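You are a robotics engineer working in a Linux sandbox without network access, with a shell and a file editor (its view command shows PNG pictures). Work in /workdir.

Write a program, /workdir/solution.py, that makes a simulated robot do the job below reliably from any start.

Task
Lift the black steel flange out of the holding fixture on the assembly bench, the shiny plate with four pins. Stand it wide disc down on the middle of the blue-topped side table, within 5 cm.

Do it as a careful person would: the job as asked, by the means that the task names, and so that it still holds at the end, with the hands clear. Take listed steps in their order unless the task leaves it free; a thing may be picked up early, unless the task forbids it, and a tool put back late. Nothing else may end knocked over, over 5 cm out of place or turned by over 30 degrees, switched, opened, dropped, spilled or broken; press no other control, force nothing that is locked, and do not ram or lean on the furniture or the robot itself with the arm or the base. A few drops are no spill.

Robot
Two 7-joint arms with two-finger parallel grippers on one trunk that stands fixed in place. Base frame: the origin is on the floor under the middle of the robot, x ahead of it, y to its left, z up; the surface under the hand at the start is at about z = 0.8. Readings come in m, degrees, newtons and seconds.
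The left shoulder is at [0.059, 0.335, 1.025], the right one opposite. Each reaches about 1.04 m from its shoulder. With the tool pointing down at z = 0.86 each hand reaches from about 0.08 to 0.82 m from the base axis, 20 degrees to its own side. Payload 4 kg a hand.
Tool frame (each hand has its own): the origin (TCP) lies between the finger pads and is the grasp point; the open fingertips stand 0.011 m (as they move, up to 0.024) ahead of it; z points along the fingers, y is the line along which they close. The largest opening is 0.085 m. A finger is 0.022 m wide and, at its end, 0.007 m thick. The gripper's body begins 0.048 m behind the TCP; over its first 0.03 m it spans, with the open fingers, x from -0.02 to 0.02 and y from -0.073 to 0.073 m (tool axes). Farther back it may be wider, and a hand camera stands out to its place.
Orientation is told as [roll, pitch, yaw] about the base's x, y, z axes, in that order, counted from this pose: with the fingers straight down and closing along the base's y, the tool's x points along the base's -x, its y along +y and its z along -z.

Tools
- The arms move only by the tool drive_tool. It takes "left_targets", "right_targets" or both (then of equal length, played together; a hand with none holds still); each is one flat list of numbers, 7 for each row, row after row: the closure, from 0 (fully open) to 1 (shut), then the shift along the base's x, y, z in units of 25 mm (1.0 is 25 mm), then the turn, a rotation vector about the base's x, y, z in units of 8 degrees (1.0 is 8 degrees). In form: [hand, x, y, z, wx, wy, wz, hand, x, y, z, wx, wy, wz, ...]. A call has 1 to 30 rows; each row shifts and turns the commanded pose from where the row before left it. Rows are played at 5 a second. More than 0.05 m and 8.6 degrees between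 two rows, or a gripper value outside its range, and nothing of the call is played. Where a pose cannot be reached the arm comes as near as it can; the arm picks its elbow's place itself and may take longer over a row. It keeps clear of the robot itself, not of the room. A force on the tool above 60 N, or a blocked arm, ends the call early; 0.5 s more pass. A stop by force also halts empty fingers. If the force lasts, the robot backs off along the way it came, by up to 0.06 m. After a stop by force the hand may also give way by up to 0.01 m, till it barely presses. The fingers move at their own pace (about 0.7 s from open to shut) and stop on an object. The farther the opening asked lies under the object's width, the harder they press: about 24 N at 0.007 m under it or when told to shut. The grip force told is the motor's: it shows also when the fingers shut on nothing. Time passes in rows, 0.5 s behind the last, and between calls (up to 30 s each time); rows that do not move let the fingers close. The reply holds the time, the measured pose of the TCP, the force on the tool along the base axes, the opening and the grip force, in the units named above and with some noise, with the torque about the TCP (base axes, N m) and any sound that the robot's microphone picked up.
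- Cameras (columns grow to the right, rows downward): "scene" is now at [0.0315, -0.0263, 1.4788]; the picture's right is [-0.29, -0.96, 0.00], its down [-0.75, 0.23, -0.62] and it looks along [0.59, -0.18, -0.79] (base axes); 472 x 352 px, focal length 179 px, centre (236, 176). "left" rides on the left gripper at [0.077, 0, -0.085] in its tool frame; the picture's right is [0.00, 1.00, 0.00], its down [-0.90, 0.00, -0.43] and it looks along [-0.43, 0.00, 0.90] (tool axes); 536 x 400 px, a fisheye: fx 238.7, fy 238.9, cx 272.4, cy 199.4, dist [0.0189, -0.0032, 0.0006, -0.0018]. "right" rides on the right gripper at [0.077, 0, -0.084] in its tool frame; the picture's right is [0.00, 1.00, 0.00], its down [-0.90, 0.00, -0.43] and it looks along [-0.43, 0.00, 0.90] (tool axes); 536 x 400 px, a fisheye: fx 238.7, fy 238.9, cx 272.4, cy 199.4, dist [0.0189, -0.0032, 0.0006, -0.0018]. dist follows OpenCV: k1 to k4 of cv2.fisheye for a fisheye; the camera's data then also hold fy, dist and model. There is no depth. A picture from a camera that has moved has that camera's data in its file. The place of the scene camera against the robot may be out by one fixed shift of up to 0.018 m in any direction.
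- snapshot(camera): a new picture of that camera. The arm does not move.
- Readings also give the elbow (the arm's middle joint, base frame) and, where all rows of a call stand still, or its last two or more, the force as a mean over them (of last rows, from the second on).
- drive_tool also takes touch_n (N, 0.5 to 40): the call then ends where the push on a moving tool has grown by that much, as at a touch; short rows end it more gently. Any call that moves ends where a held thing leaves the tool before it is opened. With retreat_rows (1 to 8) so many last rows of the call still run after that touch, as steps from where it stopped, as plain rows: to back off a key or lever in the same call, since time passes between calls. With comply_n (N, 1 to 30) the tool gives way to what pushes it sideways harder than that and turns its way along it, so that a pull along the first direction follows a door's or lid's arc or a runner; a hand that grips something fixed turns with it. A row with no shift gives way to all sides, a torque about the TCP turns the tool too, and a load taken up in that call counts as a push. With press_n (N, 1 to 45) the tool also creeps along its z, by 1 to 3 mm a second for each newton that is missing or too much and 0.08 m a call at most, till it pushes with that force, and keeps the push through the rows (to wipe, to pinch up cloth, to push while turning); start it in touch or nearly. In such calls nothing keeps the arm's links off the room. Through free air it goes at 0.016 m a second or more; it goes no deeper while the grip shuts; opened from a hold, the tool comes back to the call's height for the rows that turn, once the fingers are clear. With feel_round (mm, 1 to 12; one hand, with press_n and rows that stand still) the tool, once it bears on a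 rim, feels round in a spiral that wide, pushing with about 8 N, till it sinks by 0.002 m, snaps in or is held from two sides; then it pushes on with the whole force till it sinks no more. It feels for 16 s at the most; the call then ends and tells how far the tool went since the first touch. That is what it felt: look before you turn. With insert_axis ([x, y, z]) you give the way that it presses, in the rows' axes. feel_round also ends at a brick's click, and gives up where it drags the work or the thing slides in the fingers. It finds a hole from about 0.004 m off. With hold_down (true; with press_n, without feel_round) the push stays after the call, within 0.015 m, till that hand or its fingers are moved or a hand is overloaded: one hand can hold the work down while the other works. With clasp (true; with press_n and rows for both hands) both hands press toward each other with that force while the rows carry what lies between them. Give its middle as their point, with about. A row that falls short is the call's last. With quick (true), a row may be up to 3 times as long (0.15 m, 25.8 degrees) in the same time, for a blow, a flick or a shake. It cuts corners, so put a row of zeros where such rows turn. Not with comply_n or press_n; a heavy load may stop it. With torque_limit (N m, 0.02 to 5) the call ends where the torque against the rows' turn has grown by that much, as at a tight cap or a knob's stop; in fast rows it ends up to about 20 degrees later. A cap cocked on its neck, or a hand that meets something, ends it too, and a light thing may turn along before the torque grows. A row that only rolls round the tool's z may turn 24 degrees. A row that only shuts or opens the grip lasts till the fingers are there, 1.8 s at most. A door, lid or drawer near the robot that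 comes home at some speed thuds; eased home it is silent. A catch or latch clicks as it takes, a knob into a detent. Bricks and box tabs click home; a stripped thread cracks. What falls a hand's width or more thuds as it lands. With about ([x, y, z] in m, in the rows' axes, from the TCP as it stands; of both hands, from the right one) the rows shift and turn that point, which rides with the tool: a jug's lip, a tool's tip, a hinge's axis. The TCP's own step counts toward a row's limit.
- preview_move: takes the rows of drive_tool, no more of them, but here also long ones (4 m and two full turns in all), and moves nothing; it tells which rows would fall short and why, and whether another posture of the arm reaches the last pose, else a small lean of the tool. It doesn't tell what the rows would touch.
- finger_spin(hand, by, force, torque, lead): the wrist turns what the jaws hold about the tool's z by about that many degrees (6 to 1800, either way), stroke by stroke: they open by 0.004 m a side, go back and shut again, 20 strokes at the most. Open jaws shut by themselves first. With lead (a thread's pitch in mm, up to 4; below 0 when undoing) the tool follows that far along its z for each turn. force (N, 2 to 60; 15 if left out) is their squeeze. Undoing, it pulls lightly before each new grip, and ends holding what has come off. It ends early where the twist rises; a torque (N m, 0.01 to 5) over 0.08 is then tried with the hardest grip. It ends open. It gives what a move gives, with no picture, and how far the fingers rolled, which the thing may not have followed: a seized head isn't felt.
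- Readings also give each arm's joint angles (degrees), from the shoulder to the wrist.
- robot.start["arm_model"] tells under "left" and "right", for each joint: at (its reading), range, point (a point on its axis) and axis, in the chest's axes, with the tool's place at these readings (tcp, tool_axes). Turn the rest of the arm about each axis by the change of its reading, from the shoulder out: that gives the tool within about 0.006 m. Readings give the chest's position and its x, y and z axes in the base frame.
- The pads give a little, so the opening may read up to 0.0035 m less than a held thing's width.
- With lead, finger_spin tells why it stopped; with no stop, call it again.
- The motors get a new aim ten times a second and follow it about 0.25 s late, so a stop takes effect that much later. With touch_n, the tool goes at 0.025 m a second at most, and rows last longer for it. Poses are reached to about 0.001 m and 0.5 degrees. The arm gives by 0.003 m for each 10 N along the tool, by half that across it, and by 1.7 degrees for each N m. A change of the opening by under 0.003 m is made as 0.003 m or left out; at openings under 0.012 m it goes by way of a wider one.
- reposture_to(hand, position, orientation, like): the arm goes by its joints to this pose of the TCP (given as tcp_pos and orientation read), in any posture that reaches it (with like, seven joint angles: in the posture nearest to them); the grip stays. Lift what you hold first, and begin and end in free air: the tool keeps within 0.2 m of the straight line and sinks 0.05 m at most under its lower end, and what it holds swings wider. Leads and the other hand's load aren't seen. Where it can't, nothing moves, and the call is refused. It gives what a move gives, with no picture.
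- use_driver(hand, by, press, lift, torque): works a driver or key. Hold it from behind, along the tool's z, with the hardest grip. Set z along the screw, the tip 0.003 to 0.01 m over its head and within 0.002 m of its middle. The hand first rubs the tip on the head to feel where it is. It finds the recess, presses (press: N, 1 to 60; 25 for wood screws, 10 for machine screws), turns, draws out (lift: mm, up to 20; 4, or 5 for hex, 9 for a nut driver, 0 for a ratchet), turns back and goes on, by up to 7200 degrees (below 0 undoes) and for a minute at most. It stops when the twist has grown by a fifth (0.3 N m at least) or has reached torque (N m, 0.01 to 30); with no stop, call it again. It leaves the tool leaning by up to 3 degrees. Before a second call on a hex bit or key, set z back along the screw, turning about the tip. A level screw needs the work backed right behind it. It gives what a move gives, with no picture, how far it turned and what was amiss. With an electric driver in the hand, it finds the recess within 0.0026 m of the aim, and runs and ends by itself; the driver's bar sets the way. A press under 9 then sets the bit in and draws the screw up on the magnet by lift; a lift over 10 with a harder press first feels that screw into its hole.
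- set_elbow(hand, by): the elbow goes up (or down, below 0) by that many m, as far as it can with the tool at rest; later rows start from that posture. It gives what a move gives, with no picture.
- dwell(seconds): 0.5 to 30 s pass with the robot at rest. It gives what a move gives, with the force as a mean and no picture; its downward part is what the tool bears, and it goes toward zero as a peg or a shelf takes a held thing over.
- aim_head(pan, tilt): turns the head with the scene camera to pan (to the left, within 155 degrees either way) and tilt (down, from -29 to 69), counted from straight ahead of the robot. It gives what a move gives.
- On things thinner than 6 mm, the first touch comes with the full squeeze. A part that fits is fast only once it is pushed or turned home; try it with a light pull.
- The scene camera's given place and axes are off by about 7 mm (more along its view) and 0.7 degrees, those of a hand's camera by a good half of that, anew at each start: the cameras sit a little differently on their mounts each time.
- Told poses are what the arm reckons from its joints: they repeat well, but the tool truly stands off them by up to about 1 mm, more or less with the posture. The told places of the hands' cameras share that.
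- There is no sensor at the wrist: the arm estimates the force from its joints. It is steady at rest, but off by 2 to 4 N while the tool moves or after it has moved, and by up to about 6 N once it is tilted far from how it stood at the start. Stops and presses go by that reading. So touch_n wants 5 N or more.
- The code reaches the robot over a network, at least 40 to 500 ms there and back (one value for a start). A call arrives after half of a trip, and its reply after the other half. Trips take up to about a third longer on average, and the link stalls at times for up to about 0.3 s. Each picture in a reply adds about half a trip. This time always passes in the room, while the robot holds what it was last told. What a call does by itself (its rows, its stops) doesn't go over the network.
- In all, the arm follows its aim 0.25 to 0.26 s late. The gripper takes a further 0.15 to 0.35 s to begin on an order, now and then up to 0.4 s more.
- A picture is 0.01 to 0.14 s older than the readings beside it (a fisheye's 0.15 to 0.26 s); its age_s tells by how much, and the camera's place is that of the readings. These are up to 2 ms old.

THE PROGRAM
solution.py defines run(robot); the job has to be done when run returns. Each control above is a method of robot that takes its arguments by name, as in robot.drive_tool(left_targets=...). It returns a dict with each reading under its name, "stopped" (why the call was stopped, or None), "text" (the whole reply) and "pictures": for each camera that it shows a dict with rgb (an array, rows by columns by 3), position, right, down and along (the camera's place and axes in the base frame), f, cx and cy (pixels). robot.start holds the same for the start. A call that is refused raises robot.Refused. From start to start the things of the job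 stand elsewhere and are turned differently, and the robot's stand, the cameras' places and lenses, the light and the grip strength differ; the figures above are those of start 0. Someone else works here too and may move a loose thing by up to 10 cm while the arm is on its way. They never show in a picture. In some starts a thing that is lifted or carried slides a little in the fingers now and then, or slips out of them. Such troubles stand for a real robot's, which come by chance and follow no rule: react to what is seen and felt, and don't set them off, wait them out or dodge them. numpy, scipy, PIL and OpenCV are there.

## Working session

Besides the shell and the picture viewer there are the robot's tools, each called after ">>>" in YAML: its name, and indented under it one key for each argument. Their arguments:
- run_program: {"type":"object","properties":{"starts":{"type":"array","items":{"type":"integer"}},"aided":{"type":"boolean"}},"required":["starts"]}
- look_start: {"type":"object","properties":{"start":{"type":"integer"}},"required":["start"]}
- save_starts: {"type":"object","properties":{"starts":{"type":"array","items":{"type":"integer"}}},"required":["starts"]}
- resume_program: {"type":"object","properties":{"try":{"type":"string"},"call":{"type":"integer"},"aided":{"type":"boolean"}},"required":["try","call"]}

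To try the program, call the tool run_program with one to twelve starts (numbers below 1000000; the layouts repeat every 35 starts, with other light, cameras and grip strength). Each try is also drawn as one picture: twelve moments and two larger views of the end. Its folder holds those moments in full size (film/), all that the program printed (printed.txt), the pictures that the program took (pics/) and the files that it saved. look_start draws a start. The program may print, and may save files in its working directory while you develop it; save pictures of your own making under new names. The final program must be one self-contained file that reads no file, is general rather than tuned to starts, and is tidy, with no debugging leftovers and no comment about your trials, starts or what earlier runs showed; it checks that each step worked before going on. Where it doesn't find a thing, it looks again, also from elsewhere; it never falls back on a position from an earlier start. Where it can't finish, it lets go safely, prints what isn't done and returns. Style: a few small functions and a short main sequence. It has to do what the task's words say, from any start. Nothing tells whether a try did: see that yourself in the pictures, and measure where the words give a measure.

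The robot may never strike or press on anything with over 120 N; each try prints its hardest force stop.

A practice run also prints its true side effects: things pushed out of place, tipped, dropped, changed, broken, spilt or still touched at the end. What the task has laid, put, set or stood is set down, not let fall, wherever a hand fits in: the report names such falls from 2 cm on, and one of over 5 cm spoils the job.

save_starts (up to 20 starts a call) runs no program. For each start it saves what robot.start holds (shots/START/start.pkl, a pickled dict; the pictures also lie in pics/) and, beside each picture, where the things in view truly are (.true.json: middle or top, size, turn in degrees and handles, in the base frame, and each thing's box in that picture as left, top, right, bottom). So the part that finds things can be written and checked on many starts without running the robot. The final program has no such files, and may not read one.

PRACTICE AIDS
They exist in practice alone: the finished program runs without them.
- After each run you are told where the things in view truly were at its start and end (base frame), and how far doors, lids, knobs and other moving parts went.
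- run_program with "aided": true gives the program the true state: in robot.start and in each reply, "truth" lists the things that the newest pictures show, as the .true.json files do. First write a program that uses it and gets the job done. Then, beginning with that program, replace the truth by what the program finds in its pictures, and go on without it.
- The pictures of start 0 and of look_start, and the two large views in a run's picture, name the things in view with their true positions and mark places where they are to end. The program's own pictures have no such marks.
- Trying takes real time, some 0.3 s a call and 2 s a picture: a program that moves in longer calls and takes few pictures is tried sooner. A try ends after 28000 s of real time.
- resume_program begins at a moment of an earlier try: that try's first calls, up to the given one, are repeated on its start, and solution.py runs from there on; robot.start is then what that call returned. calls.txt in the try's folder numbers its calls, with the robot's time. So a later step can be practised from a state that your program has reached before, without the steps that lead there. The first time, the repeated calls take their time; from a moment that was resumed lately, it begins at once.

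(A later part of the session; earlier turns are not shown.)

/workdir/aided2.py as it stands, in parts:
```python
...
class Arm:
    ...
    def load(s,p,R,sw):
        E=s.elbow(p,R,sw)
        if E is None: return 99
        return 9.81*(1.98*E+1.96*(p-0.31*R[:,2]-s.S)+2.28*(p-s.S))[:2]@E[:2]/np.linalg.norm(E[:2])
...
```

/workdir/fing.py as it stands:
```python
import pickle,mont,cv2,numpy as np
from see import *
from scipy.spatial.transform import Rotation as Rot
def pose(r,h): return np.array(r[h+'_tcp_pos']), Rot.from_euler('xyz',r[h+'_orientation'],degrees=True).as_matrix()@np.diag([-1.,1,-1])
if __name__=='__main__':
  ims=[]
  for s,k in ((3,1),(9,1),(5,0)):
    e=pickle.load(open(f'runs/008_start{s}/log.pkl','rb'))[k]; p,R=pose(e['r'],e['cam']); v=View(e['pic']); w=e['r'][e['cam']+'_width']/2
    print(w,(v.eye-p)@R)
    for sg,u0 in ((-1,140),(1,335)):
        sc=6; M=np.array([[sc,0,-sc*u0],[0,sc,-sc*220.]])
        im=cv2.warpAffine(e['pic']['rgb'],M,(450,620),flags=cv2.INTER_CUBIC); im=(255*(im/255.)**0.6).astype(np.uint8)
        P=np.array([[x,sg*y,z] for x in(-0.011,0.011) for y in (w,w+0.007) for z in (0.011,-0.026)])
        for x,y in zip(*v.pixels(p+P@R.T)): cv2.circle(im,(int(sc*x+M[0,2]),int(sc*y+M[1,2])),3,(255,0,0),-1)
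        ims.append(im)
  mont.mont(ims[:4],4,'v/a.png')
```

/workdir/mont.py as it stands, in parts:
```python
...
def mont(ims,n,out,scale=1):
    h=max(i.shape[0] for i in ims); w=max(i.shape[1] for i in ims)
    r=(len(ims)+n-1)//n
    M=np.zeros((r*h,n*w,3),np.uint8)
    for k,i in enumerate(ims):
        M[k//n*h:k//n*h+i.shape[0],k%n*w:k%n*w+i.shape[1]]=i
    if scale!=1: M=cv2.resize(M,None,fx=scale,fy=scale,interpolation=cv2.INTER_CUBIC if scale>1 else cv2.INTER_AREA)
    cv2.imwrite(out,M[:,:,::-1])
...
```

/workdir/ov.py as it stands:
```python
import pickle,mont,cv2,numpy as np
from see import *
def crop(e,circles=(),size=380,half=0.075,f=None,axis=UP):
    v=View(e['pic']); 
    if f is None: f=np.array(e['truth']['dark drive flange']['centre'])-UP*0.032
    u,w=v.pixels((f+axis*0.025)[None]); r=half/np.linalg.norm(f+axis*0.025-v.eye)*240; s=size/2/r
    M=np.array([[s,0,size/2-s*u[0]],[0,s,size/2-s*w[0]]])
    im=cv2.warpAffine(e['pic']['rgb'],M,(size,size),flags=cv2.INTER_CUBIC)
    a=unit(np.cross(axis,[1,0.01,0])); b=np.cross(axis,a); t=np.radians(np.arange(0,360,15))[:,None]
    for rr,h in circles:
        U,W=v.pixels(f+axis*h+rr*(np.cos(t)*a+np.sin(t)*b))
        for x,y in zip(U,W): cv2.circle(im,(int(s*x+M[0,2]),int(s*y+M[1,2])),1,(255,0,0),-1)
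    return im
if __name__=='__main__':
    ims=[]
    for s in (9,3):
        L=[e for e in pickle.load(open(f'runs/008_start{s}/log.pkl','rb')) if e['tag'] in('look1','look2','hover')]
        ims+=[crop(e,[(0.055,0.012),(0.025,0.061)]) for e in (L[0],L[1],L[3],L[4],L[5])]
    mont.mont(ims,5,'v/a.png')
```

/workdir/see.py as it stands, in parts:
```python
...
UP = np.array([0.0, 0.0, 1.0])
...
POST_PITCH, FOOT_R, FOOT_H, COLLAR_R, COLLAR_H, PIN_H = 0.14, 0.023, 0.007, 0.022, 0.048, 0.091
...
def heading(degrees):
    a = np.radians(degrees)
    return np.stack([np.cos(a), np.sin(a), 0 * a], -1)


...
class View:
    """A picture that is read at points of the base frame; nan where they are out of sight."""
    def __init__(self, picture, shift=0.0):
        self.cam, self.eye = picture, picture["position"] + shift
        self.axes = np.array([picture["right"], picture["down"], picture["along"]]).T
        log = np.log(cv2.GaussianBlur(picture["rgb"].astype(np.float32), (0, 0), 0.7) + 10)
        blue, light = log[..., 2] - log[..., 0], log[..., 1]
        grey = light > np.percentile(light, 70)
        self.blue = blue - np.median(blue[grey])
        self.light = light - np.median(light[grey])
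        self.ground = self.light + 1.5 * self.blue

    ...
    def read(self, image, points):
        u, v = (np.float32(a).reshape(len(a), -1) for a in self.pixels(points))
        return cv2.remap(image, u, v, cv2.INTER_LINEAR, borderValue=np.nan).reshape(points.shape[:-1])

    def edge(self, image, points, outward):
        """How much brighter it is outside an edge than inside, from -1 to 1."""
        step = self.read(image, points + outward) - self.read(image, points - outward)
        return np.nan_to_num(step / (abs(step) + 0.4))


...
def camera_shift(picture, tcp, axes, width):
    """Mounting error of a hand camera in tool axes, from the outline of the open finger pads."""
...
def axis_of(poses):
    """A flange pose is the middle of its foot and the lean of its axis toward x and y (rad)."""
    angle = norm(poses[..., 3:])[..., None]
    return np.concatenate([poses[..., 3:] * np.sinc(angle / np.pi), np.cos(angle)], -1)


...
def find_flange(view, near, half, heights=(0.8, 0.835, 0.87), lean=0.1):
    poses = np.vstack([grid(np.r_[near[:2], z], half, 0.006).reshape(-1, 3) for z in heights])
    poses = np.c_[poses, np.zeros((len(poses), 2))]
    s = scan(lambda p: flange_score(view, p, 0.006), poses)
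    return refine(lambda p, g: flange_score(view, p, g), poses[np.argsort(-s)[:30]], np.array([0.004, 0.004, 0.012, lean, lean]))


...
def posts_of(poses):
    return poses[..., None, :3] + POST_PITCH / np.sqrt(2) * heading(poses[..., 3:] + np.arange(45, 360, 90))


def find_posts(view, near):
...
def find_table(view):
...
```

```bash
cd /workdir; cat > ev1.py <<'E'
import pickle,glob,sys,time
from see import *
from fing import pose
np.set_printoptions(precision=1,suppress=True,linewidth=170)
E={'self':[],'look1':[]}
for d in sorted(glob.glob('runs/008_*')):
    L=pickle.load(open(d+'/log.pkl','rb')); st=pickle.load(open(f'shots/{d.split("start")[1]}/start.pkl','rb'))
    seen=set(); sh={}
    tb=np.array(L[0]['truth']['side table']['top']); sg=np.sign(tb[1])
    for e in L:
        if e['tag'] not in('look1','look2','hover','survey'): continue
        h=e['cam']
        if (h,e['tag']) in seen: continue
        seen.add((h,e['tag']))
        f=np.array(e['truth']['dark drive flange']['centre'])-UP*0.0325
        tcp,R=pose(e['r'],h); s2=camera_shift(e['pic'],tcp,R,e['r'][h+'_width']) if e['tag']!='hover' else s2
        if e['tag']=='survey':
            o=find_table(View(e['pic'],R@s2[0])); print(d[-7:],'table',(np.array(o[0][0])-tb[:2])*1000,np.round(o[0][1],3),np.round(o[0][2:],2).tolist(),np.round(o[1][3:],2).tolist() if len(o)>1 else ''); continue
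        if e['tag']=='look1': sh[h]=s2
        for k,s in(('self',s2),('look1',sh[h])):
            v=View(e['pic'],R@s[0])
            p,sc=find_flange(v,f+[0.021,-0.013,0],0.1)
            hub=p[:3]+axis_of(p)*0.045-f-UP*0.045
            E[k].append(np.r_[hub@R,hub])
        if f[2]>0.85 and e['tag']!='hover':
            t=time.time(); q,sc=find_posts(v,p[:3]); print('   posts',e['tag'],(q[:3]-np.r_[tb[:2]-sg*np.array([0.15,0.67]),0.87]-(p[:3]-f))*1000,round(q[3],1),round(sc,2),round(time.time()-t,1))
for k in E:
    e=np.array(E[k]); print(k,e.mean(0)*1000,e.std(0)*1000,abs(e).max(0)*1000)
E
python3 ev1.py
```

```text
_start0 table [-5. -0.] [0.6 0.7] [90.0, 0.35, 0.28, -0.32] 
   posts look1 [-7.8 -0.5  1.7] -0.4 0.29 1.5
   posts look2 [-216.4   -2.8   35.9] 39.9 0.22 1.3
_start1 table [-5.   2.5] [0.6 0.7] [90.0, 0.35, 0.28, -0.34] 
   posts look1 [-3.8  0.4  5.2] 0.2 0.26 1.3
   posts look2 [-1.2  1.3 -0.9] 0.2 0.24 1.4
start12 table [-2.5 -2.5] [0.6 0.7] [90.0, 0.35, 0.34, -0.45] [0.02, 0.71, -1.01]
   posts look1 [-3.9 -0.1 -1. ] 0.1 0.28 1.5
   posts look2 [-0.7  1.8 -4.2] -0.3 0.27 1.4
_start3 table [ 2.5 -0. ] [0.6 0.7] [90.0, 0.35, 0.28, -0.37] [0.02, 0.64, -0.95]
   posts look1 [-4.6  0.6  2.6] 0.6 0.29 1.4
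   posts look2 [-0.9  0.4  8.9] 0.9 0.26 1.4
_start5 table [0. 0.] [0.6 0.7] [90.0, 0.35, 0.27, -0.28] [0.0, 0.48, -1.05]
   posts look1 [-0.6 -0.1  8. ] -0.2 0.28 1.4
   posts look2 [ -1.7   1.8 -38. ] 89.4 0.27 1.4
_start7 table [-0.  -2.5] [0.7 0.6] [-0.0, 0.35, 0.27, -0.31] 
   posts look1 [-3.8  0.1  0.9] 0.3 0.25 1.3
   posts look2 [-0.4  1.7 -4.2] -0.1 0.23 1.4
_start8 table [-10.    2.5] [0.6 0.7] [90.0, 0.35, 0.32, -0.48] [0.01, 0.67, -1.05]
   posts look1 [-4.  -0.2  2.2] -0.0 0.28 1.4
   posts look2 [-3.2  0.6  3.1] 0.0 0.29 1.5
_start9 table [-1.8  4.1] [0.7 0.6] [0.6, 0.35, 0.26, -0.28] [0.0, 0.56, -1.07]
   posts look1 [-0.1 -3.7  4.6] 0.1 0.27 1.3
   posts look2 [-0.5 -3.9  2.8] -1.2 0.25 1.4
self [-0.6  0.  -1.2 -0.8 -0.   0.9] [0.8 0.7 1.5 0.7 0.8 1.5] [2.  1.9 6.3 3.3 2.1 6.5]
look1 [-0.8 -0.  -0.9 -0.9  0.   0.6] [0.8 0.7 1.5 0.7 0.9 1.6] [2.4 1.9 6.3 3.3 2.1 6.5]
```

```bash
cd /workdir; cat > ev2.py <<'E'
import pickle,glob,sys,time,mont
from see import *
from fing import pose
from ov import crop
np.set_printoptions(precision=2,suppress=True,linewidth=170)
D=[];ims=[]
for d in sorted(glob.glob('runs/008_*')):
    L=pickle.load(open(d+'/log.pkl','rb'))
    tb=np.array(L[0]['truth']['side table']['top']); sg=np.sign(tb[1])
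    for e in L[1:3]:
        h=e['cam']; tcp,R=pose(e['r'],h)
        if e['tag']=='look1': s=camera_shift(e['pic'],tcp,R,e['r'][h+'_width'])[0]
        P=posts_of(np.r_[tb[:2]-sg*np.array([0.15,0.67]),0.87,0])
        D.append((View(e['pic'],R@s),P))
        if d[-1] in '39':
            e['pic']=dict(e['pic'],position=e['pic']['position']+R@s)
            ims+=[crop(e,[(FOOT_R,FOOT_H),(COLLAR_R,COLLAR_H),(0.001,PIN_H)],size=300,half=0.06,f=P[k]) for k in (0,2,3)]
rays=heading(np.arange(0,360,10))
rs=np.arange(0.019,0.028,0.001); print(rs*1000)
for h in (0,0.004,0.008,0.012,0.04,0.044,0.048,0.052,0.056):
    print(h,np.array([np.mean([(abs if h>0.03 else np.array)(v.edge(v.light,P[:,None]+h*UP+r*rays,0.001*rays)).mean() for v,P in D]) for r in rs]))
print([round(float(np.nanmedian(v.read(v.blue,P[:,None]+0.05*UP+0.014*rays))),2) for v,P in D])
print([round(float(np.nanmedian(v.read(v.blue,P[:,None]+0.04*rays))),2) for v,P in D])
mont.mont(ims,6,'v/a.png')
E
python3 ev2.py
```

```text
[19. 20. 21. 22. 23. 24. 25. 26. 27.]
0 [-0.01  0.03  0.08  0.13  0.16  0.16  0.14  0.12  0.1 ]
0.004 [-0.01 -0.    0.03  0.07  0.13  0.17  0.17  0.15  0.12]
0.008 [0.01 0.01 0.02 0.04 0.08 0.13 0.16 0.16 0.14]
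0.012 [0.01 0.02 0.03 0.05 0.07 0.1  0.12 0.14 0.13]
0.04 [0.14 0.13 0.13 0.14 0.14 0.13 0.13 0.13 0.13]
0.044 [0.17 0.16 0.14 0.13 0.14 0.14 0.13 0.13 0.12]
0.048 [0.17 0.17 0.17 0.16 0.14 0.14 0.13 0.12 0.12]
0.052 [0.15 0.17 0.18 0.18 0.17 0.15 0.13 0.11 0.1 ]
0.056 [0.14 0.17 0.18 0.18 0.17 0.15 0.13 0.11 0.1 ]
[-0.02, -0.03, -0.03, -0.02, -0.03, 0.0, -0.04, -0.03, -0.03, 0.0, -0.04, -0.02, -0.03, -0.01, -0.04, -0.03]
[0.01, 0.01, 0.01, 0.02, 0.01, 0.02, 0.01, 0.01, -0.0, 0.02, 0.0, 0.01, 0.01, 0.02, 0.0, -0.0]
```

View /workdir/v/a.png

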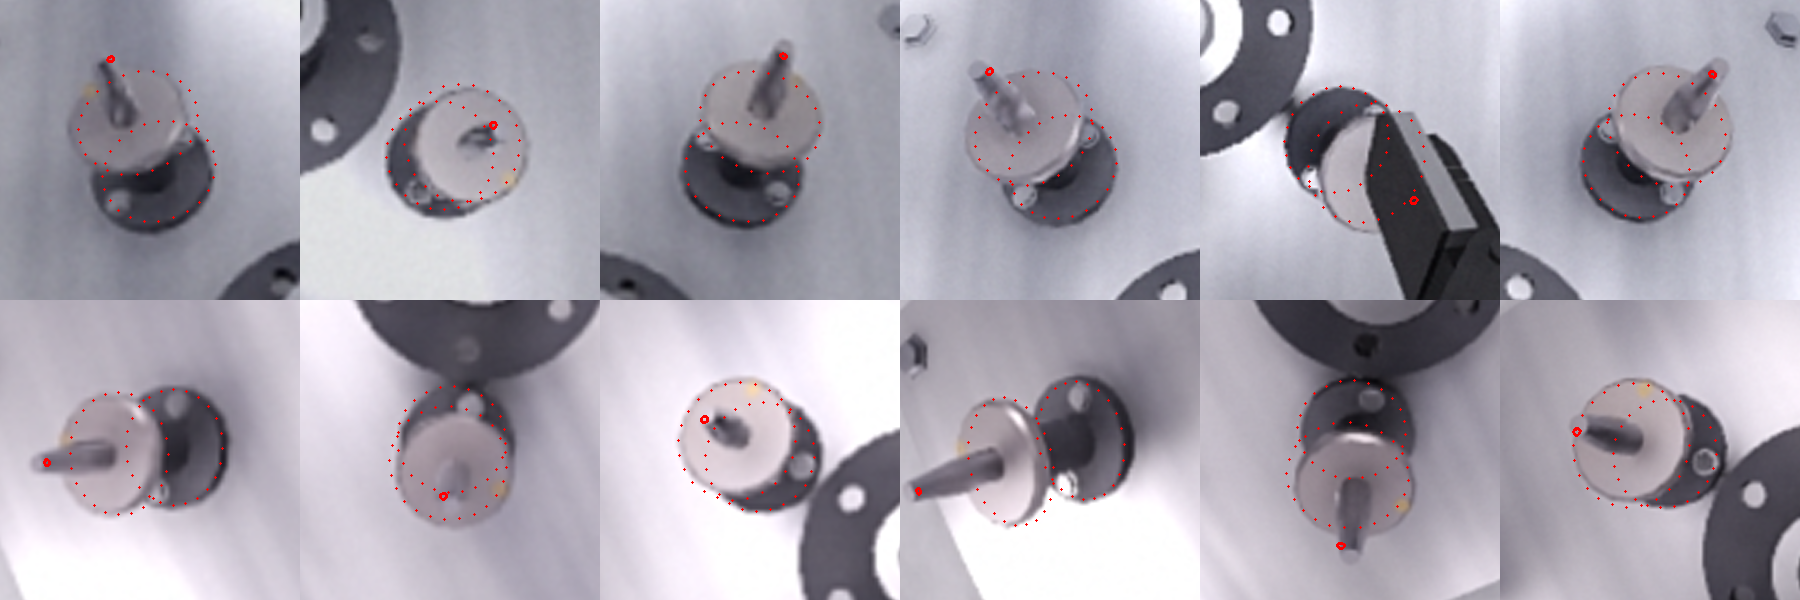

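```bash
cd /workdir; ls; cat see.py
```

```text
aided1.py
aided2.py
cam.py
ev1.py
ev2.py
fing.py
kin.py
lg.py
mont.py
ov.py
pics
runs
see.py
shots
show.py
solution.py
start0
sw.py
tq.py
v
import cv2
import numpy as np
from scipy.spatial.transform import Rotation

UP = np.array([0.0, 0.0, 1.0])
TABLE_Z = 0.8
DISC_R, DISC_H, HUB_R, HUB_H, RING_R, BORE_R = 0.055, 0.012, 0.025, 0.065, 0.0215, 0.0125
POST_PITCH, FOOT_R, FOOT_H, COLLAR_R, COLLAR_H, PIN_H = 0.14, 0.023, 0.007, 0.022, 0.048, 0.091
BRUSH_TOP = 0.165


def norm(v):
    return np.linalg.norm(v, axis=-1)


def unit(v):
    return v / norm(v)[..., None]


def heading(degrees):
    a = np.radians(degrees)
    return np.stack([np.cos(a), np.sin(a), 0 * a], -1)


def grid(centre, half, step):
    """Square of points round centre, at its height."""
    g = np.arange(-half, half + step / 2, step)
    return centre + np.stack(np.meshgrid(g, g, [0.0], indexing="ij"), -1)[:, :, 0]


class View:
    """A picture that is read at points of the base frame; nan where they are out of sight."""

    def __init__(self, picture, shift=0.0):
        self.cam, self.eye = picture, picture["position"] + shift
        self.axes = np.array([picture["right"], picture["down"], picture["along"]]).T
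        log = np.log(cv2.GaussianBlur(picture["rgb"].astype(np.float32), (0, 0), 0.7) + 10)
        blue, light = log[..., 2] - log[..., 0], log[..., 1]
        grey = light > np.percentile(light, 70)
        self.blue = blue - np.median(blue[grey])
        self.light = light - np.median(light[grey])
        self.ground = self.light + 1.5 * self.blue

    def pixels(self, points):
        x, y, z = np.moveaxis(np.float32((points - self.eye) @ self.axes), -1, 0)
        cam = self.cam
        if cam.get("model") == "fisheye":
            r = np.hypot(x, y) + 1e-9
            t = np.arctan2(r, z)
            s = np.where(t < 1.08, t * np.polyval(np.float32([*cam["dist"][::-1], 1]), t * t), 9) / r
        else:
            s = 1 / np.maximum(z, 1e-3)
        return cam["cx"] + cam["f"] * x * s, cam["cy"] + cam.get("fy", cam["f"]) * y * s

    def read(self, image, points):
        u, v = (np.float32(a).reshape(len(a), -1) for a in self.pixels(points))
        return cv2.remap(image, u, v, cv2.INTER_LINEAR, borderValue=np.nan).reshape(points.shape[:-1])

    def edge(self, image, points, outward):
        """How much brighter it is outside an edge than inside, from -1 to 1."""
        step = self.read(image, points + outward) - self.read(image, points - outward)
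        return np.nan_to_num(step / (abs(step) + 0.4))


def refine(score, seeds, spread, gap=0.005, fine=0.001):
    """Best parameters near the seeds, by a random search that narrows; and their score."""
    rng, best = np.random.default_rng(0), np.atleast_2d(seeds)
    for k, g in enumerate(np.geomspace(gap, fine, 12)):
        pool = best[rng.integers(len(best), size=1200)]
        pool = np.vstack([best, pool + rng.normal(size=pool.shape) * spread * 0.72 ** k])
        best = pool[np.argsort(-score(pool, g))[:30]]
    return best[0], score(best[:1], 0.002)[0]


def camera_shift(picture, tcp, axes, width):
    """Mounting error of a hand camera in tool axes, from the outline of the open finger pads."""
    view, points, outward = View(picture), [], []
    for y in (-width / 2, width / 2):
        for z in np.linspace(-0.022, 0.006, 8):
            points += [(-0.011, y, z), (0.011, y, z)]
            outward += [(-1, 0, 0), (1, 0, 0)]
        for x in np.linspace(-0.006, 0.006, 5):
            points.append((x, y, 0.011))
            outward.append((0, 0, 1))
    points, outward = tcp + np.array(points) @ axes.T, np.array(outward) @ axes.T
    shift, score = refine(lambda d, g: view.edge(view.light, points - (d @ axes.T)[:, None], g * outward).mean(1),
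                          np.zeros(3), 0.005, 0.003, 0.0007)
    return shift, score


def axis_of(poses):
    """A flange pose is the middle of its foot and the lean of its axis toward x and y (rad)."""
    angle = norm(poses[..., 3:])[..., None]
    return np.concatenate([poses[..., 3:] * np.sinc(angle / np.pi), np.cos(angle)], -1)


def flange_score(view, poses, gap, parts=False):
    foot, axis = poses[:, None, :3], axis_of(poses)[:, None]
    a = np.linspace(0, 2 * np.pi, 32, endpoint=False)[:, None]
    across = unit(np.cross(axis, [1.0, 0.01, 0.0]))
    rays = np.cos(a) * across + np.sin(a) * np.cross(axis, across)
    far_side = np.sum(rays * (view.eye - foot), -1, keepdims=True) < DISC_R
    rim = view.edge(view.ground, foot + far_side * DISC_H * axis + DISC_R * rays, gap * rays).mean(1)
    rays, top = rays[:, ::2], foot + HUB_H * axis
    ring = view.edge(view.light, top + RING_R * rays, -gap * rays).mean(1)
    bore = abs(view.edge(view.light, top + BORE_R * rays, gap * rays)).mean(1)
    if parts: return rim, ring, bore
    return 0.6 * rim + 0.25 * ring + 0.15 * bore


def scan(score, candidates):
    return np.concatenate([score(c) for c in np.array_split(candidates, len(candidates) // 5000 + 1)])


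def find_flange(view, near, half, heights=(0.8, 0.835, 0.87), lean=0.1):
    poses = np.vstack([grid(np.r_[near[:2], z], half, 0.006).reshape(-1, 3) for z in heights])
    poses = np.c_[poses, np.zeros((len(poses), 2))]
    s = scan(lambda p: flange_score(view, p, 0.006), poses)
    return refine(lambda p, g: flange_score(view, p, g), poses[np.argsort(-s)[:30]], np.array([0.004, 0.004, 0.012, lean, lean]))


def post_score(view, feet, gap):
    rays = heading(np.arange(0, 360, 20))
    foot = view.edge(view.light, feet[:, None] + FOOT_H * UP + FOOT_R * rays, gap * rays)
    collar = view.edge(view.light, feet[:, None] + COLLAR_H * UP + COLLAR_R * rays, gap * rays)
    return (foot.mean(1) + abs(collar).mean(1)) / 2


def posts_of(poses):
    return poses[..., None, :3] + POST_PITCH / np.sqrt(2) * heading(poses[..., 3:] + np.arange(45, 360, 90))


def find_posts(view, near):
    def score(poses, gap):
        return post_score(view, posts_of(poses).reshape(-1, 3), gap).reshape(-1, 4).mean(1)
    poses = np.array([[*p, yaw] for p in grid(near, 0.2, 0.008).reshape(-1, 3) for yaw in range(0, 90, 6)])
    s = scan(lambda p: score(p, 0.006), poses)
    pose, s = refine(score, poses[np.argsort(-s)[:30]], np.array([0.004, 0.004, 0.01, 3]))
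    return pose, s


def find_table(view):
    step = 0.005
    points = grid(np.array([0.7, 0.0, TABLE_Z]), 1.0, step)
    blue, light = view.read(view.blue, points), view.read(view.light, points)
    mask = cv2.morphologyEx(np.uint8((blue > 0.22) & (light > -1.1)), cv2.MORPH_OPEN, np.ones((5, 5)))
    count, labels, stats, _ = cv2.connectedComponentsWithStats(mask)
    out = []
    for k in 1 + np.argsort(-stats[1:, cv2.CC_STAT_AREA])[:2]:
        centre, size, yaw = cv2.minAreaRect(np.float32(points[labels == k][:, :2]))
        out.append((centre, size, yaw, stats[k, 4] * step ** 2, np.median(blue[labels == k]), np.median(light[labels == k])))
    return out
```

```bash
cd /workdir; cat aided2.py; cat ev1.py ev2.py mont.py ov.py fing.py
```

```text
import numpy as np, pickle
from scipy.spatial.transform import Rotation as Rot
R0=np.diag([-1.,1,-1]); UP=np.array([0,0,1.])
def tool(yaw,tilt):
    return Rot.from_euler('ZYZ',[yaw,-tilt,180],degrees=True).as_matrix()@R0
def unit(y): return np.array([np.cos(np.radians(y)),np.sin(np.radians(y)),0])
LOG=[];TRUTH={}
def note(r):
    for t in r.get('truth',[]): TRUTH[t['name']]=t
def flange(): return np.array(TRUTH['dark drive flange']['centre'])-UP*0.032
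class Arm:
    def __init__(s,robot,h):
        s.robot=robot;s.h=h;s.side=1 if h=='left' else -1;s.r=robot.start;s.g=0
        s.S=np.array(robot.start['arm_model'][h]['point'][1])+robot.start['chest position']
        s.p,s.R=s.pose()
    def pose(s): return np.array(s.r[s.h+'_tcp_pos']), Rot.from_euler('xyz',s.r[s.h+'_orientation'],degrees=True).as_matrix()@R0
    def say(s,tag):
        r=s.r;h=s.h;note(r);f=TRUTH['dark drive flange']
        extra=[(k,r[k]) for k in r if not k.startswith(('left_','right_','chest','head','text','truth','pict','clock','stop','left joints','right joints'))]
        print(tag,h[0],r['clock'],(r['stopped'] or '')[:90],np.round((s.pose()[0]-s.p)*1000).astype(int),*[r[h+k] for k in('_tcp_pos','_wrist_force','_width','_finger_force')],[round(x) for x in r[h+'_joint angles']],f['centre'],f['tilt'],extra or '')
    def go(s,p,R,tag,g=None,step=0.04,**kw):
        if g is not None: s.g=g
        d=np.array(p)-s.p; w=Rot.from_matrix(R@s.R.T).as_rotvec(degrees=True)
        n=int(min(30,max(1,np.ceil(np.linalg.norm(d)/step),np.ceil(np.linalg.norm(w)/7))))
        s.r=s.robot.drive_tool(**{s.h+'_targets':[float(x) for x in [s.g,*(d/n/0.025),*(w/n/8)]*n]},**kw)
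        s.p,s.R=np.array(p),R; s.say(tag)
        if s.r['stopped']: s.p,s.R=s.pose()
        return not s.r['stopped']
    def snap(s,tag,cam=None):
        cam=cam or s.h
        q=s.robot.snapshot(camera=cam); note(q); LOG.append(dict(tag=tag,cam=cam,pic=q['pictures'][cam],r=s.r,truth=dict(TRUTH)))
    def yaw(s,p): d=p-s.S; return np.degrees(np.arctan2(d[1],d[0]))
    def repost(s,p,R,tag):
        s.r=s.robot.reposture_to(hand=s.h,position=list(map(float,p)),orientation=Rot.from_matrix(R@R0).as_euler('xyz',degrees=True).tolist(),like=[-s.side*s.yaw(p)-10,30,-15,70,10,60,0]); s.p,s.R=np.array(p),R; s.say(tag)
    def elbow(s,p,R,sw):
        W=p-0.31*R[:,2]-s.S; d=np.linalg.norm(W); u=W/d; a=(0.4208**2-0.3143**2+d*d)/(2*d)
        if d>0.72: return None
        side=np.cross(UP,u); side/=np.linalg.norm(side)
        return a*u+np.sqrt(0.4208**2-a*a)*(np.cos(np.radians(sw))*np.cross(u,side)+s.side*np.sin(np.radians(sw))*side)
    def load(s,p,R,sw):
        E=s.elbow(p,R,sw)
        if E is None: return 99
        return 9.81*(1.98*E+1.96*(p-0.31*R[:,2]-s.S)+2.28*(p-s.S))[:2]@E[:2]/np.linalg.norm(E[:2])
    def park(s):
        y=s.side*10; s.go(s.S+0.45*unit(y)+UP*0.17,tool(y,15),'park',0,0.045)
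    def held(s): return 0.04<s.r[s.h+'_width']<0.056
BOXES=np.array([[0.0135,0.05,-0.01,0.024],[0.0135,0.067,-0.09,-0.01],[0.02,0.045,-0.09,-0.025],[0.04,0.04,-0.3,-0.07]])
def clearance(p,R,pts):
    if not len(pts): return 1
    q=(pts-p)@R
    dx=np.maximum(abs(q[:,:1])-BOXES[:,0],0); dy=np.maximum(abs(q[:,1:2])-BOXES[:,1],0); dz=np.maximum(np.maximum(BOXES[:,2]-q[:,2:],q[:,2:]-BOXES[:,3]),0)
    return np.sqrt(dx*dx+dy*dy+dz*dz).min()
def plan(a,f,posts):
    ring=[0.023*unit(t)+UP*0.05 for t in range(0,360,30)]+[0.004*unit(t)+UP*z for t in range(0,360,90) for z in (0.06,0.07,0.08,0.091)]
    pts=np.array([q+r for q in posts for r in ring]).reshape(-1,3)
    y0=a.yaw(f); sw=70 if a.load(f+UP*0.045,tool(y0,20),10)>30 else 10
    best=None
    for dy in range(-40,41,4):
        for tilt in range(15,56,2):
            R=tool(y0+dy,tilt)
            for z in (0.043,0.047,0.051,0.055,0.058):
                p=f+UP*z; L=max(a.load(p,R,sw),a.load(p+UP*0.12,R,sw)); c=clearance(p,R,pts)
                cost=tilt/10+abs(dy)/40+(z-0.043)*150+max(0,L-32.5)*1.5+max(0,L-33.6)*10+max(0,0.012-c)*400
                if best is None or cost<best[0]: best=(cost,y0+dy,tilt,z,sw,L,c)
    print('plan',np.round(best,4)); return best[1:5]
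def leg(a,goal,posts,first):
    f=flange(); y=a.yaw(f); near=np.linalg.norm((f-a.S)[:2])<0.6
    p,R=(f-0.06*unit(y)+UP*0.24,tool(y,15)) if near else (f-0.12*unit(y)+UP*0.24,tool(y,25))
    if first: a.repost(p,R,'look1')
    else: a.go(p,R,'look1',0,0.045)
    a.snap('look1')
    for k in range(3):
        f=flange(); ps=[q for q in posts if np.linalg.norm(q-f)<0.25]
        y,tilt,z,sw=plan(a,f,ps); R=tool(y,tilt)
        a.go(f+UP*0.135-0.03*unit(y),R,'look2',0); a.snap('look2')
        if np.linalg.norm(flange()-f)<0.005: break
    a.go(f+UP*0.115,R,'hover',0.22)
    if sw>10:
        a.r=a.robot.set_elbow(hand=a.h,by=float(a.elbow(a.p,R,sw)[2]+a.S[2]-a.r[a.h+'_elbow'][2])); a.say('elbow')
    a.snap('hover')
    if np.linalg.norm(flange()-f)>0.005: return False
    if not a.go(f+UP*z,R,'down',step=0.01,touch_n=10): return False
    a.snap('down')
    a.go(a.p,R,'close',1); a.snap('closed')
    if not a.held(): return False
    fx=f[2]>0.84
    a.go(a.p+UP*0.018,R,'lift0',step=0.005); a.snap('lift0')
    if not a.held(): return False
    if ps:
        G=np.array([[i,j,0] for i in np.linspace(-.012,.012,13) for j in np.linspace(-.012,.012,13)])
        c=np.minimum(np.linalg.norm((f+G)[:,None,:2]-np.array(ps)[:,:2],axis=2).min(1),0.088)-0.1*np.linalg.norm(G,axis=1)
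        a.go(a.p+G[c.argmax()],R,'centre',step=0.004)
        if not a.go(a.p+UP*0.1,R,'lift',step=0.008): return False
        a.snap('lifted')
    dy=y-a.yaw(f)
    C=[goal+[i,j,0] for i in np.arange(-0.2,0.21,0.02) for j in np.arange(-0.16,0.161,0.02)]
    zc=a.p[2]
    t=min(C,key=lambda t:np.linalg.norm(t-goal)+max(0,max(a.load(np.r_[t[:2],zz],tool(a.yaw(t),tilt),sw) for zz in (zc,0.85))-32.5))
    R=tool(a.yaw(t),tilt)
    if not a.go(np.r_[t[:2],zc],R,'carry',step=0.025): return False
    a.snap('carried')
    if fx and not a.go(t+UP*(z+0.035),R,'lower',step=0.02): return False
    a.go(t+UP*(z-0.015),R,'touch',step=0.003,touch_n=14)
    a.snap('set')
    a.go(a.p,R,'open',0)
    a.go(a.p+UP*0.1-0.03*unit(a.yaw(t)),R,'up'); a.snap('after')
    return True
def run(robot):
    note(robot.start)
    try:
        goal=np.array(TRUTH['side table']['top']); sg=np.sign(goal[1])
        posts=[np.r_[goal[:2]-sg*np.array([0.15+i,0.67+j]),0.87] for i in(-.07,.07) for j in (-.07,.07)]
        L,Rr=Arm(robot,'left'),Arm(robot,'right')
        a2,a1=(Rr,L) if goal[1]<0 else (L,Rr)
        y=a2.yaw(goal)
        a2.repost(goal-0.1*unit(y)+UP*0.4,tool(y,25),'survey'); a2.snap('survey')
        a2.park()
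        last=None
        for k in range(6):
            f=flange()
            if np.linalg.norm(f-goal)<0.02: break
            a=a2 if np.linalg.norm((f-a2.S)[:2])<0.7 and f[2]<0.83 else a1
            if last and last!=a: last.park()
            if not leg(a,goal,posts,last is None):
                a.snap('lost0'); a.go(a.p,a.R,'lostopen',0.1)
                a.go(a.p+UP*0.08,a.R,'lost',0); a.snap('lost'); a.snap('lostscene','scene')
                if TRUTH['dark drive flange']['tilt']>8 or flange()[2]<0.7: return
            last=a
        y=a.yaw(goal)
        a.go(goal-0.1*unit(y)+UP*0.3,tool(y,25),'end',0,0.045); a.snap('end'); a.snap('endscene','scene')
    finally:
        pickle.dump(LOG,open('log.pkl','wb'))
import pickle,glob,sys,time
from see import *
from fing import pose
np.set_printoptions(precision=1,suppress=True,linewidth=170)
E={'self':[],'look1':[]}
for d in sorted(glob.glob('runs/008_*')):
    L=pickle.load(open(d+'/log.pkl','rb')); st=pickle.load(open(f'shots/{d.split("start")[1]}/start.pkl','rb'))
    seen=set(); sh={}
    tb=np.array(L[0]['truth']['side table']['top']); sg=np.sign(tb[1])
    for e in L:
        if e['tag'] not in('look1','look2','hover','survey'): continue
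        h=e['cam']
        if (h,e['tag']) in seen: continue
        seen.add((h,e['tag']))
        f=np.array(e['truth']['dark drive flange']['centre'])-UP*0.0325
        tcp,R=pose(e['r'],h); s2=camera_shift(e['pic'],tcp,R,e['r'][h+'_width']) if e['tag']!='hover' else s2
        if e['tag']=='survey':
            o=find_table(View(e['pic'],R@s2[0])); print(d[-7:],'table',(np.array(o[0][0])-tb[:2])*1000,np.round(o[0][1],3),np.round(o[0][2:],2).tolist(),np.round(o[1][3:],2).tolist() if len(o)>1 else ''); continue
        if e['tag']=='look1': sh[h]=s2
        for k,s in(('self',s2),('look1',sh[h])):
            v=View(e['pic'],R@s[0])
            p,sc=find_flange(v,f+[0.021,-0.013,0],0.1)
            hub=p[:3]+axis_of(p)*0.045-f-UP*0.045
            E[k].append(np.r_[hub@R,hub])
        if f[2]>0.85 and e['tag']!='hover':
            t=time.time(); q,sc=find_posts(v,p[:3]); print('   posts',e['tag'],(q[:3]-np.r_[tb[:2]-sg*np.array([0.15,0.67]),0.87]-(p[:3]-f))*1000,round(q[3],1),round(sc,2),round(time.time()-t,1))
for k in E:
    e=np.array(E[k]); print(k,e.mean(0)*1000,e.std(0)*1000,abs(e).max(0)*1000)
import pickle,glob,sys,time,mont
from see import *
from fing import pose
from ov import crop
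np.set_printoptions(precision=2,suppress=True,linewidth=170)
D=[];ims=[]
for d in sorted(glob.glob('runs/008_*')):
    L=pickle.load(open(d+'/log.pkl','rb'))
    tb=np.array(L[0]['truth']['side table']['top']); sg=np.sign(tb[1])
    for e in L[1:3]:
        h=e['cam']; tcp,R=pose(e['r'],h)
        if e['tag']=='look1': s=camera_shift(e['pic'],tcp,R,e['r'][h+'_width'])[0]
        P=posts_of(np.r_[tb[:2]-sg*np.array([0.15,0.67]),0.87,0])
        D.append((View(e['pic'],R@s),P))
        if d[-1] in '39':
            e['pic']=dict(e['pic'],position=e['pic']['position']+R@s)
            ims+=[crop(e,[(FOOT_R,FOOT_H),(COLLAR_R,COLLAR_H),(0.001,PIN_H)],size=300,half=0.06,f=P[k]) for k in (0,2,3)]
rays=heading(np.arange(0,360,10))
rs=np.arange(0.019,0.028,0.001); print(rs*1000)
for h in (0,0.004,0.008,0.012,0.04,0.044,0.048,0.052,0.056):
    print(h,np.array([np.mean([(abs if h>0.03 else np.array)(v.edge(v.light,P[:,None]+h*UP+r*rays,0.001*rays)).mean() for v,P in D]) for r in rs]))
print([round(float(np.nanmedian(v.read(v.blue,P[:,None]+0.05*UP+0.014*rays))),2) for v,P in D])
print([round(float(np.nanmedian(v.read(v.blue,P[:,None]+0.04*rays))),2) for v,P in D])
mont.mont(ims,6,'v/a.png')
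import pickle,sys,cv2,numpy as np
def mont(ims,n,out,scale=1):
    h=max(i.shape[0] for i in ims); w=max(i.shape[1] for i in ims)
    r=(len(ims)+n-1)//n
    M=np.zeros((r*h,n*w,3),np.uint8)
    for k,i in enumerate(ims):
        M[k//n*h:k//n*h+i.shape[0],k%n*w:k%n*w+i.shape[1]]=i
    if scale!=1: M=cv2.resize(M,None,fx=scale,fy=scale,interpolation=cv2.INTER_CUBIC if scale>1 else cv2.INTER_AREA)
    cv2.imwrite(out,M[:,:,::-1])
if __name__=='__main__':
    for j in range(3):
        ims=[]
        for s in range(j*12,min(35,j*12+12)):
            i=pickle.load(open(f'shots/{s}/start.pkl','rb'))['pictures']['scene']['rgb'].copy()
            cv2.putText(i,str(s),(5,20),0,.7,(255,0,0),2); ims.append(i)
        mont(ims,4,f'v/scene{j}.png')
import pickle,mont,cv2,numpy as np
from see import *
def crop(e,circles=(),size=380,half=0.075,f=None,axis=UP):
    v=View(e['pic']); 
    if f is None: f=np.array(e['truth']['dark drive flange']['centre'])-UP*0.032
    u,w=v.pixels((f+axis*0.025)[None]); r=half/np.linalg.norm(f+axis*0.025-v.eye)*240; s=size/2/r
    M=np.array([[s,0,size/2-s*u[0]],[0,s,size/2-s*w[0]]])
    im=cv2.warpAffine(e['pic']['rgb'],M,(size,size),flags=cv2.INTER_CUBIC)
    a=unit(np.cross(axis,[1,0.01,0])); b=np.cross(axis,a); t=np.radians(np.arange(0,360,15))[:,None]
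    for rr,h in circles:
        U,W=v.pixels(f+axis*h+rr*(np.cos(t)*a+np.sin(t)*b))
        for x,y in zip(U,W): cv2.circle(im,(int(s*x+M[0,2]),int(s*y+M[1,2])),1,(255,0,0),-1)
    return im
if __name__=='__main__':
    ims=[]
    for s in (9,3):
        L=[e for e in pickle.load(open(f'runs/008_start{s}/log.pkl','rb')) if e['tag'] in('look1','look2','hover')]
        ims+=[crop(e,[(0.055,0.012),(0.025,0.061)]) for e in (L[0],L[1],L[3],L[4],L[5])]
    mont.mont(ims,5,'v/a.png')
import pickle,mont,cv2,numpy as np
from see import *
from scipy.spatial.transform import Rotation as Rot
def pose(r,h): return np.array(r[h+'_tcp_pos']), Rot.from_euler('xyz',r[h+'_orientation'],degrees=True).as_matrix()@np.diag([-1.,1,-1])
if __name__=='__main__':
  ims=[]
  for s,k in ((3,1),(9,1),(5,0)):
    e=pickle.load(open(f'runs/008_start{s}/log.pkl','rb'))[k]; p,R=pose(e['r'],e['cam']); v=View(e['pic']); w=e['r'][e['cam']+'_width']/2
    print(w,(v.eye-p)@R)
    for sg,u0 in ((-1,140),(1,335)):
        sc=6; M=np.array([[sc,0,-sc*u0],[0,sc,-sc*220.]])
        im=cv2.warpAffine(e['pic']['rgb'],M,(450,620),flags=cv2.INTER_CUBIC); im=(255*(im/255.)**0.6).astype(np.uint8)
        P=np.array([[x,sg*y,z] for x in(-0.011,0.011) for y in (w,w+0.007) for z in (0.011,-0.026)])
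        for x,y in zip(*v.pixels(p+P@R.T)): cv2.circle(im,(int(sc*x+M[0,2]),int(sc*y+M[1,2])),3,(255,0,0),-1)
        ims.append(im)
  mont.mont(ims[:4],4,'v/a.png')
```

```bash
cd /workdir; python -c "
import pickle,cv2,mont
ims=[]
for s in (0,3,5,7,8,9,12,13,22):
    i=pickle.load(open(f'shots/{s}/start.pkl','rb'))['pictures']['scene']['rgb'].copy()
    cv2.putText(i,str(s),(5,20),0,.7,(255,0,0),2); ims.append(i)
mont.mont(ims,3,'v/a.png',1.3)
"; cat shots/5/pics/000_scene.true.json | python -m json.tool --compact | head -c 3000; nproc
```

```text
{"time_s":0.0,"things":[{"name":"dark drive flange","centre":[0.581,-0.405,0.902],"size":[0.112,0.11,0.065],"yaw":106.0,"tilt":0,"foot_top_z":[0.87,0.935],"box":[325,188,357,215]},{"name":"side table","top":[0.74,0.27,0.8],"size":[0.56,0.66],"yaw":90.0},{"name":"grease brush","centre":[0.536,-0.13,0.936],"size":[0.024,0.024,0.165],"yaw":90.0,"tilt":0,"foot_top_z":[0.854,1.019],"box":[269,183,278,208]},{"name":"brush pot","centre":[0.536,-0.13,0.89],"size":[0.052,0.052,0.08],"yaw":90.0,"tilt":0,"foot_top_z":[0.85,0.93],"box":[263,197,280,222]}]}
2
```

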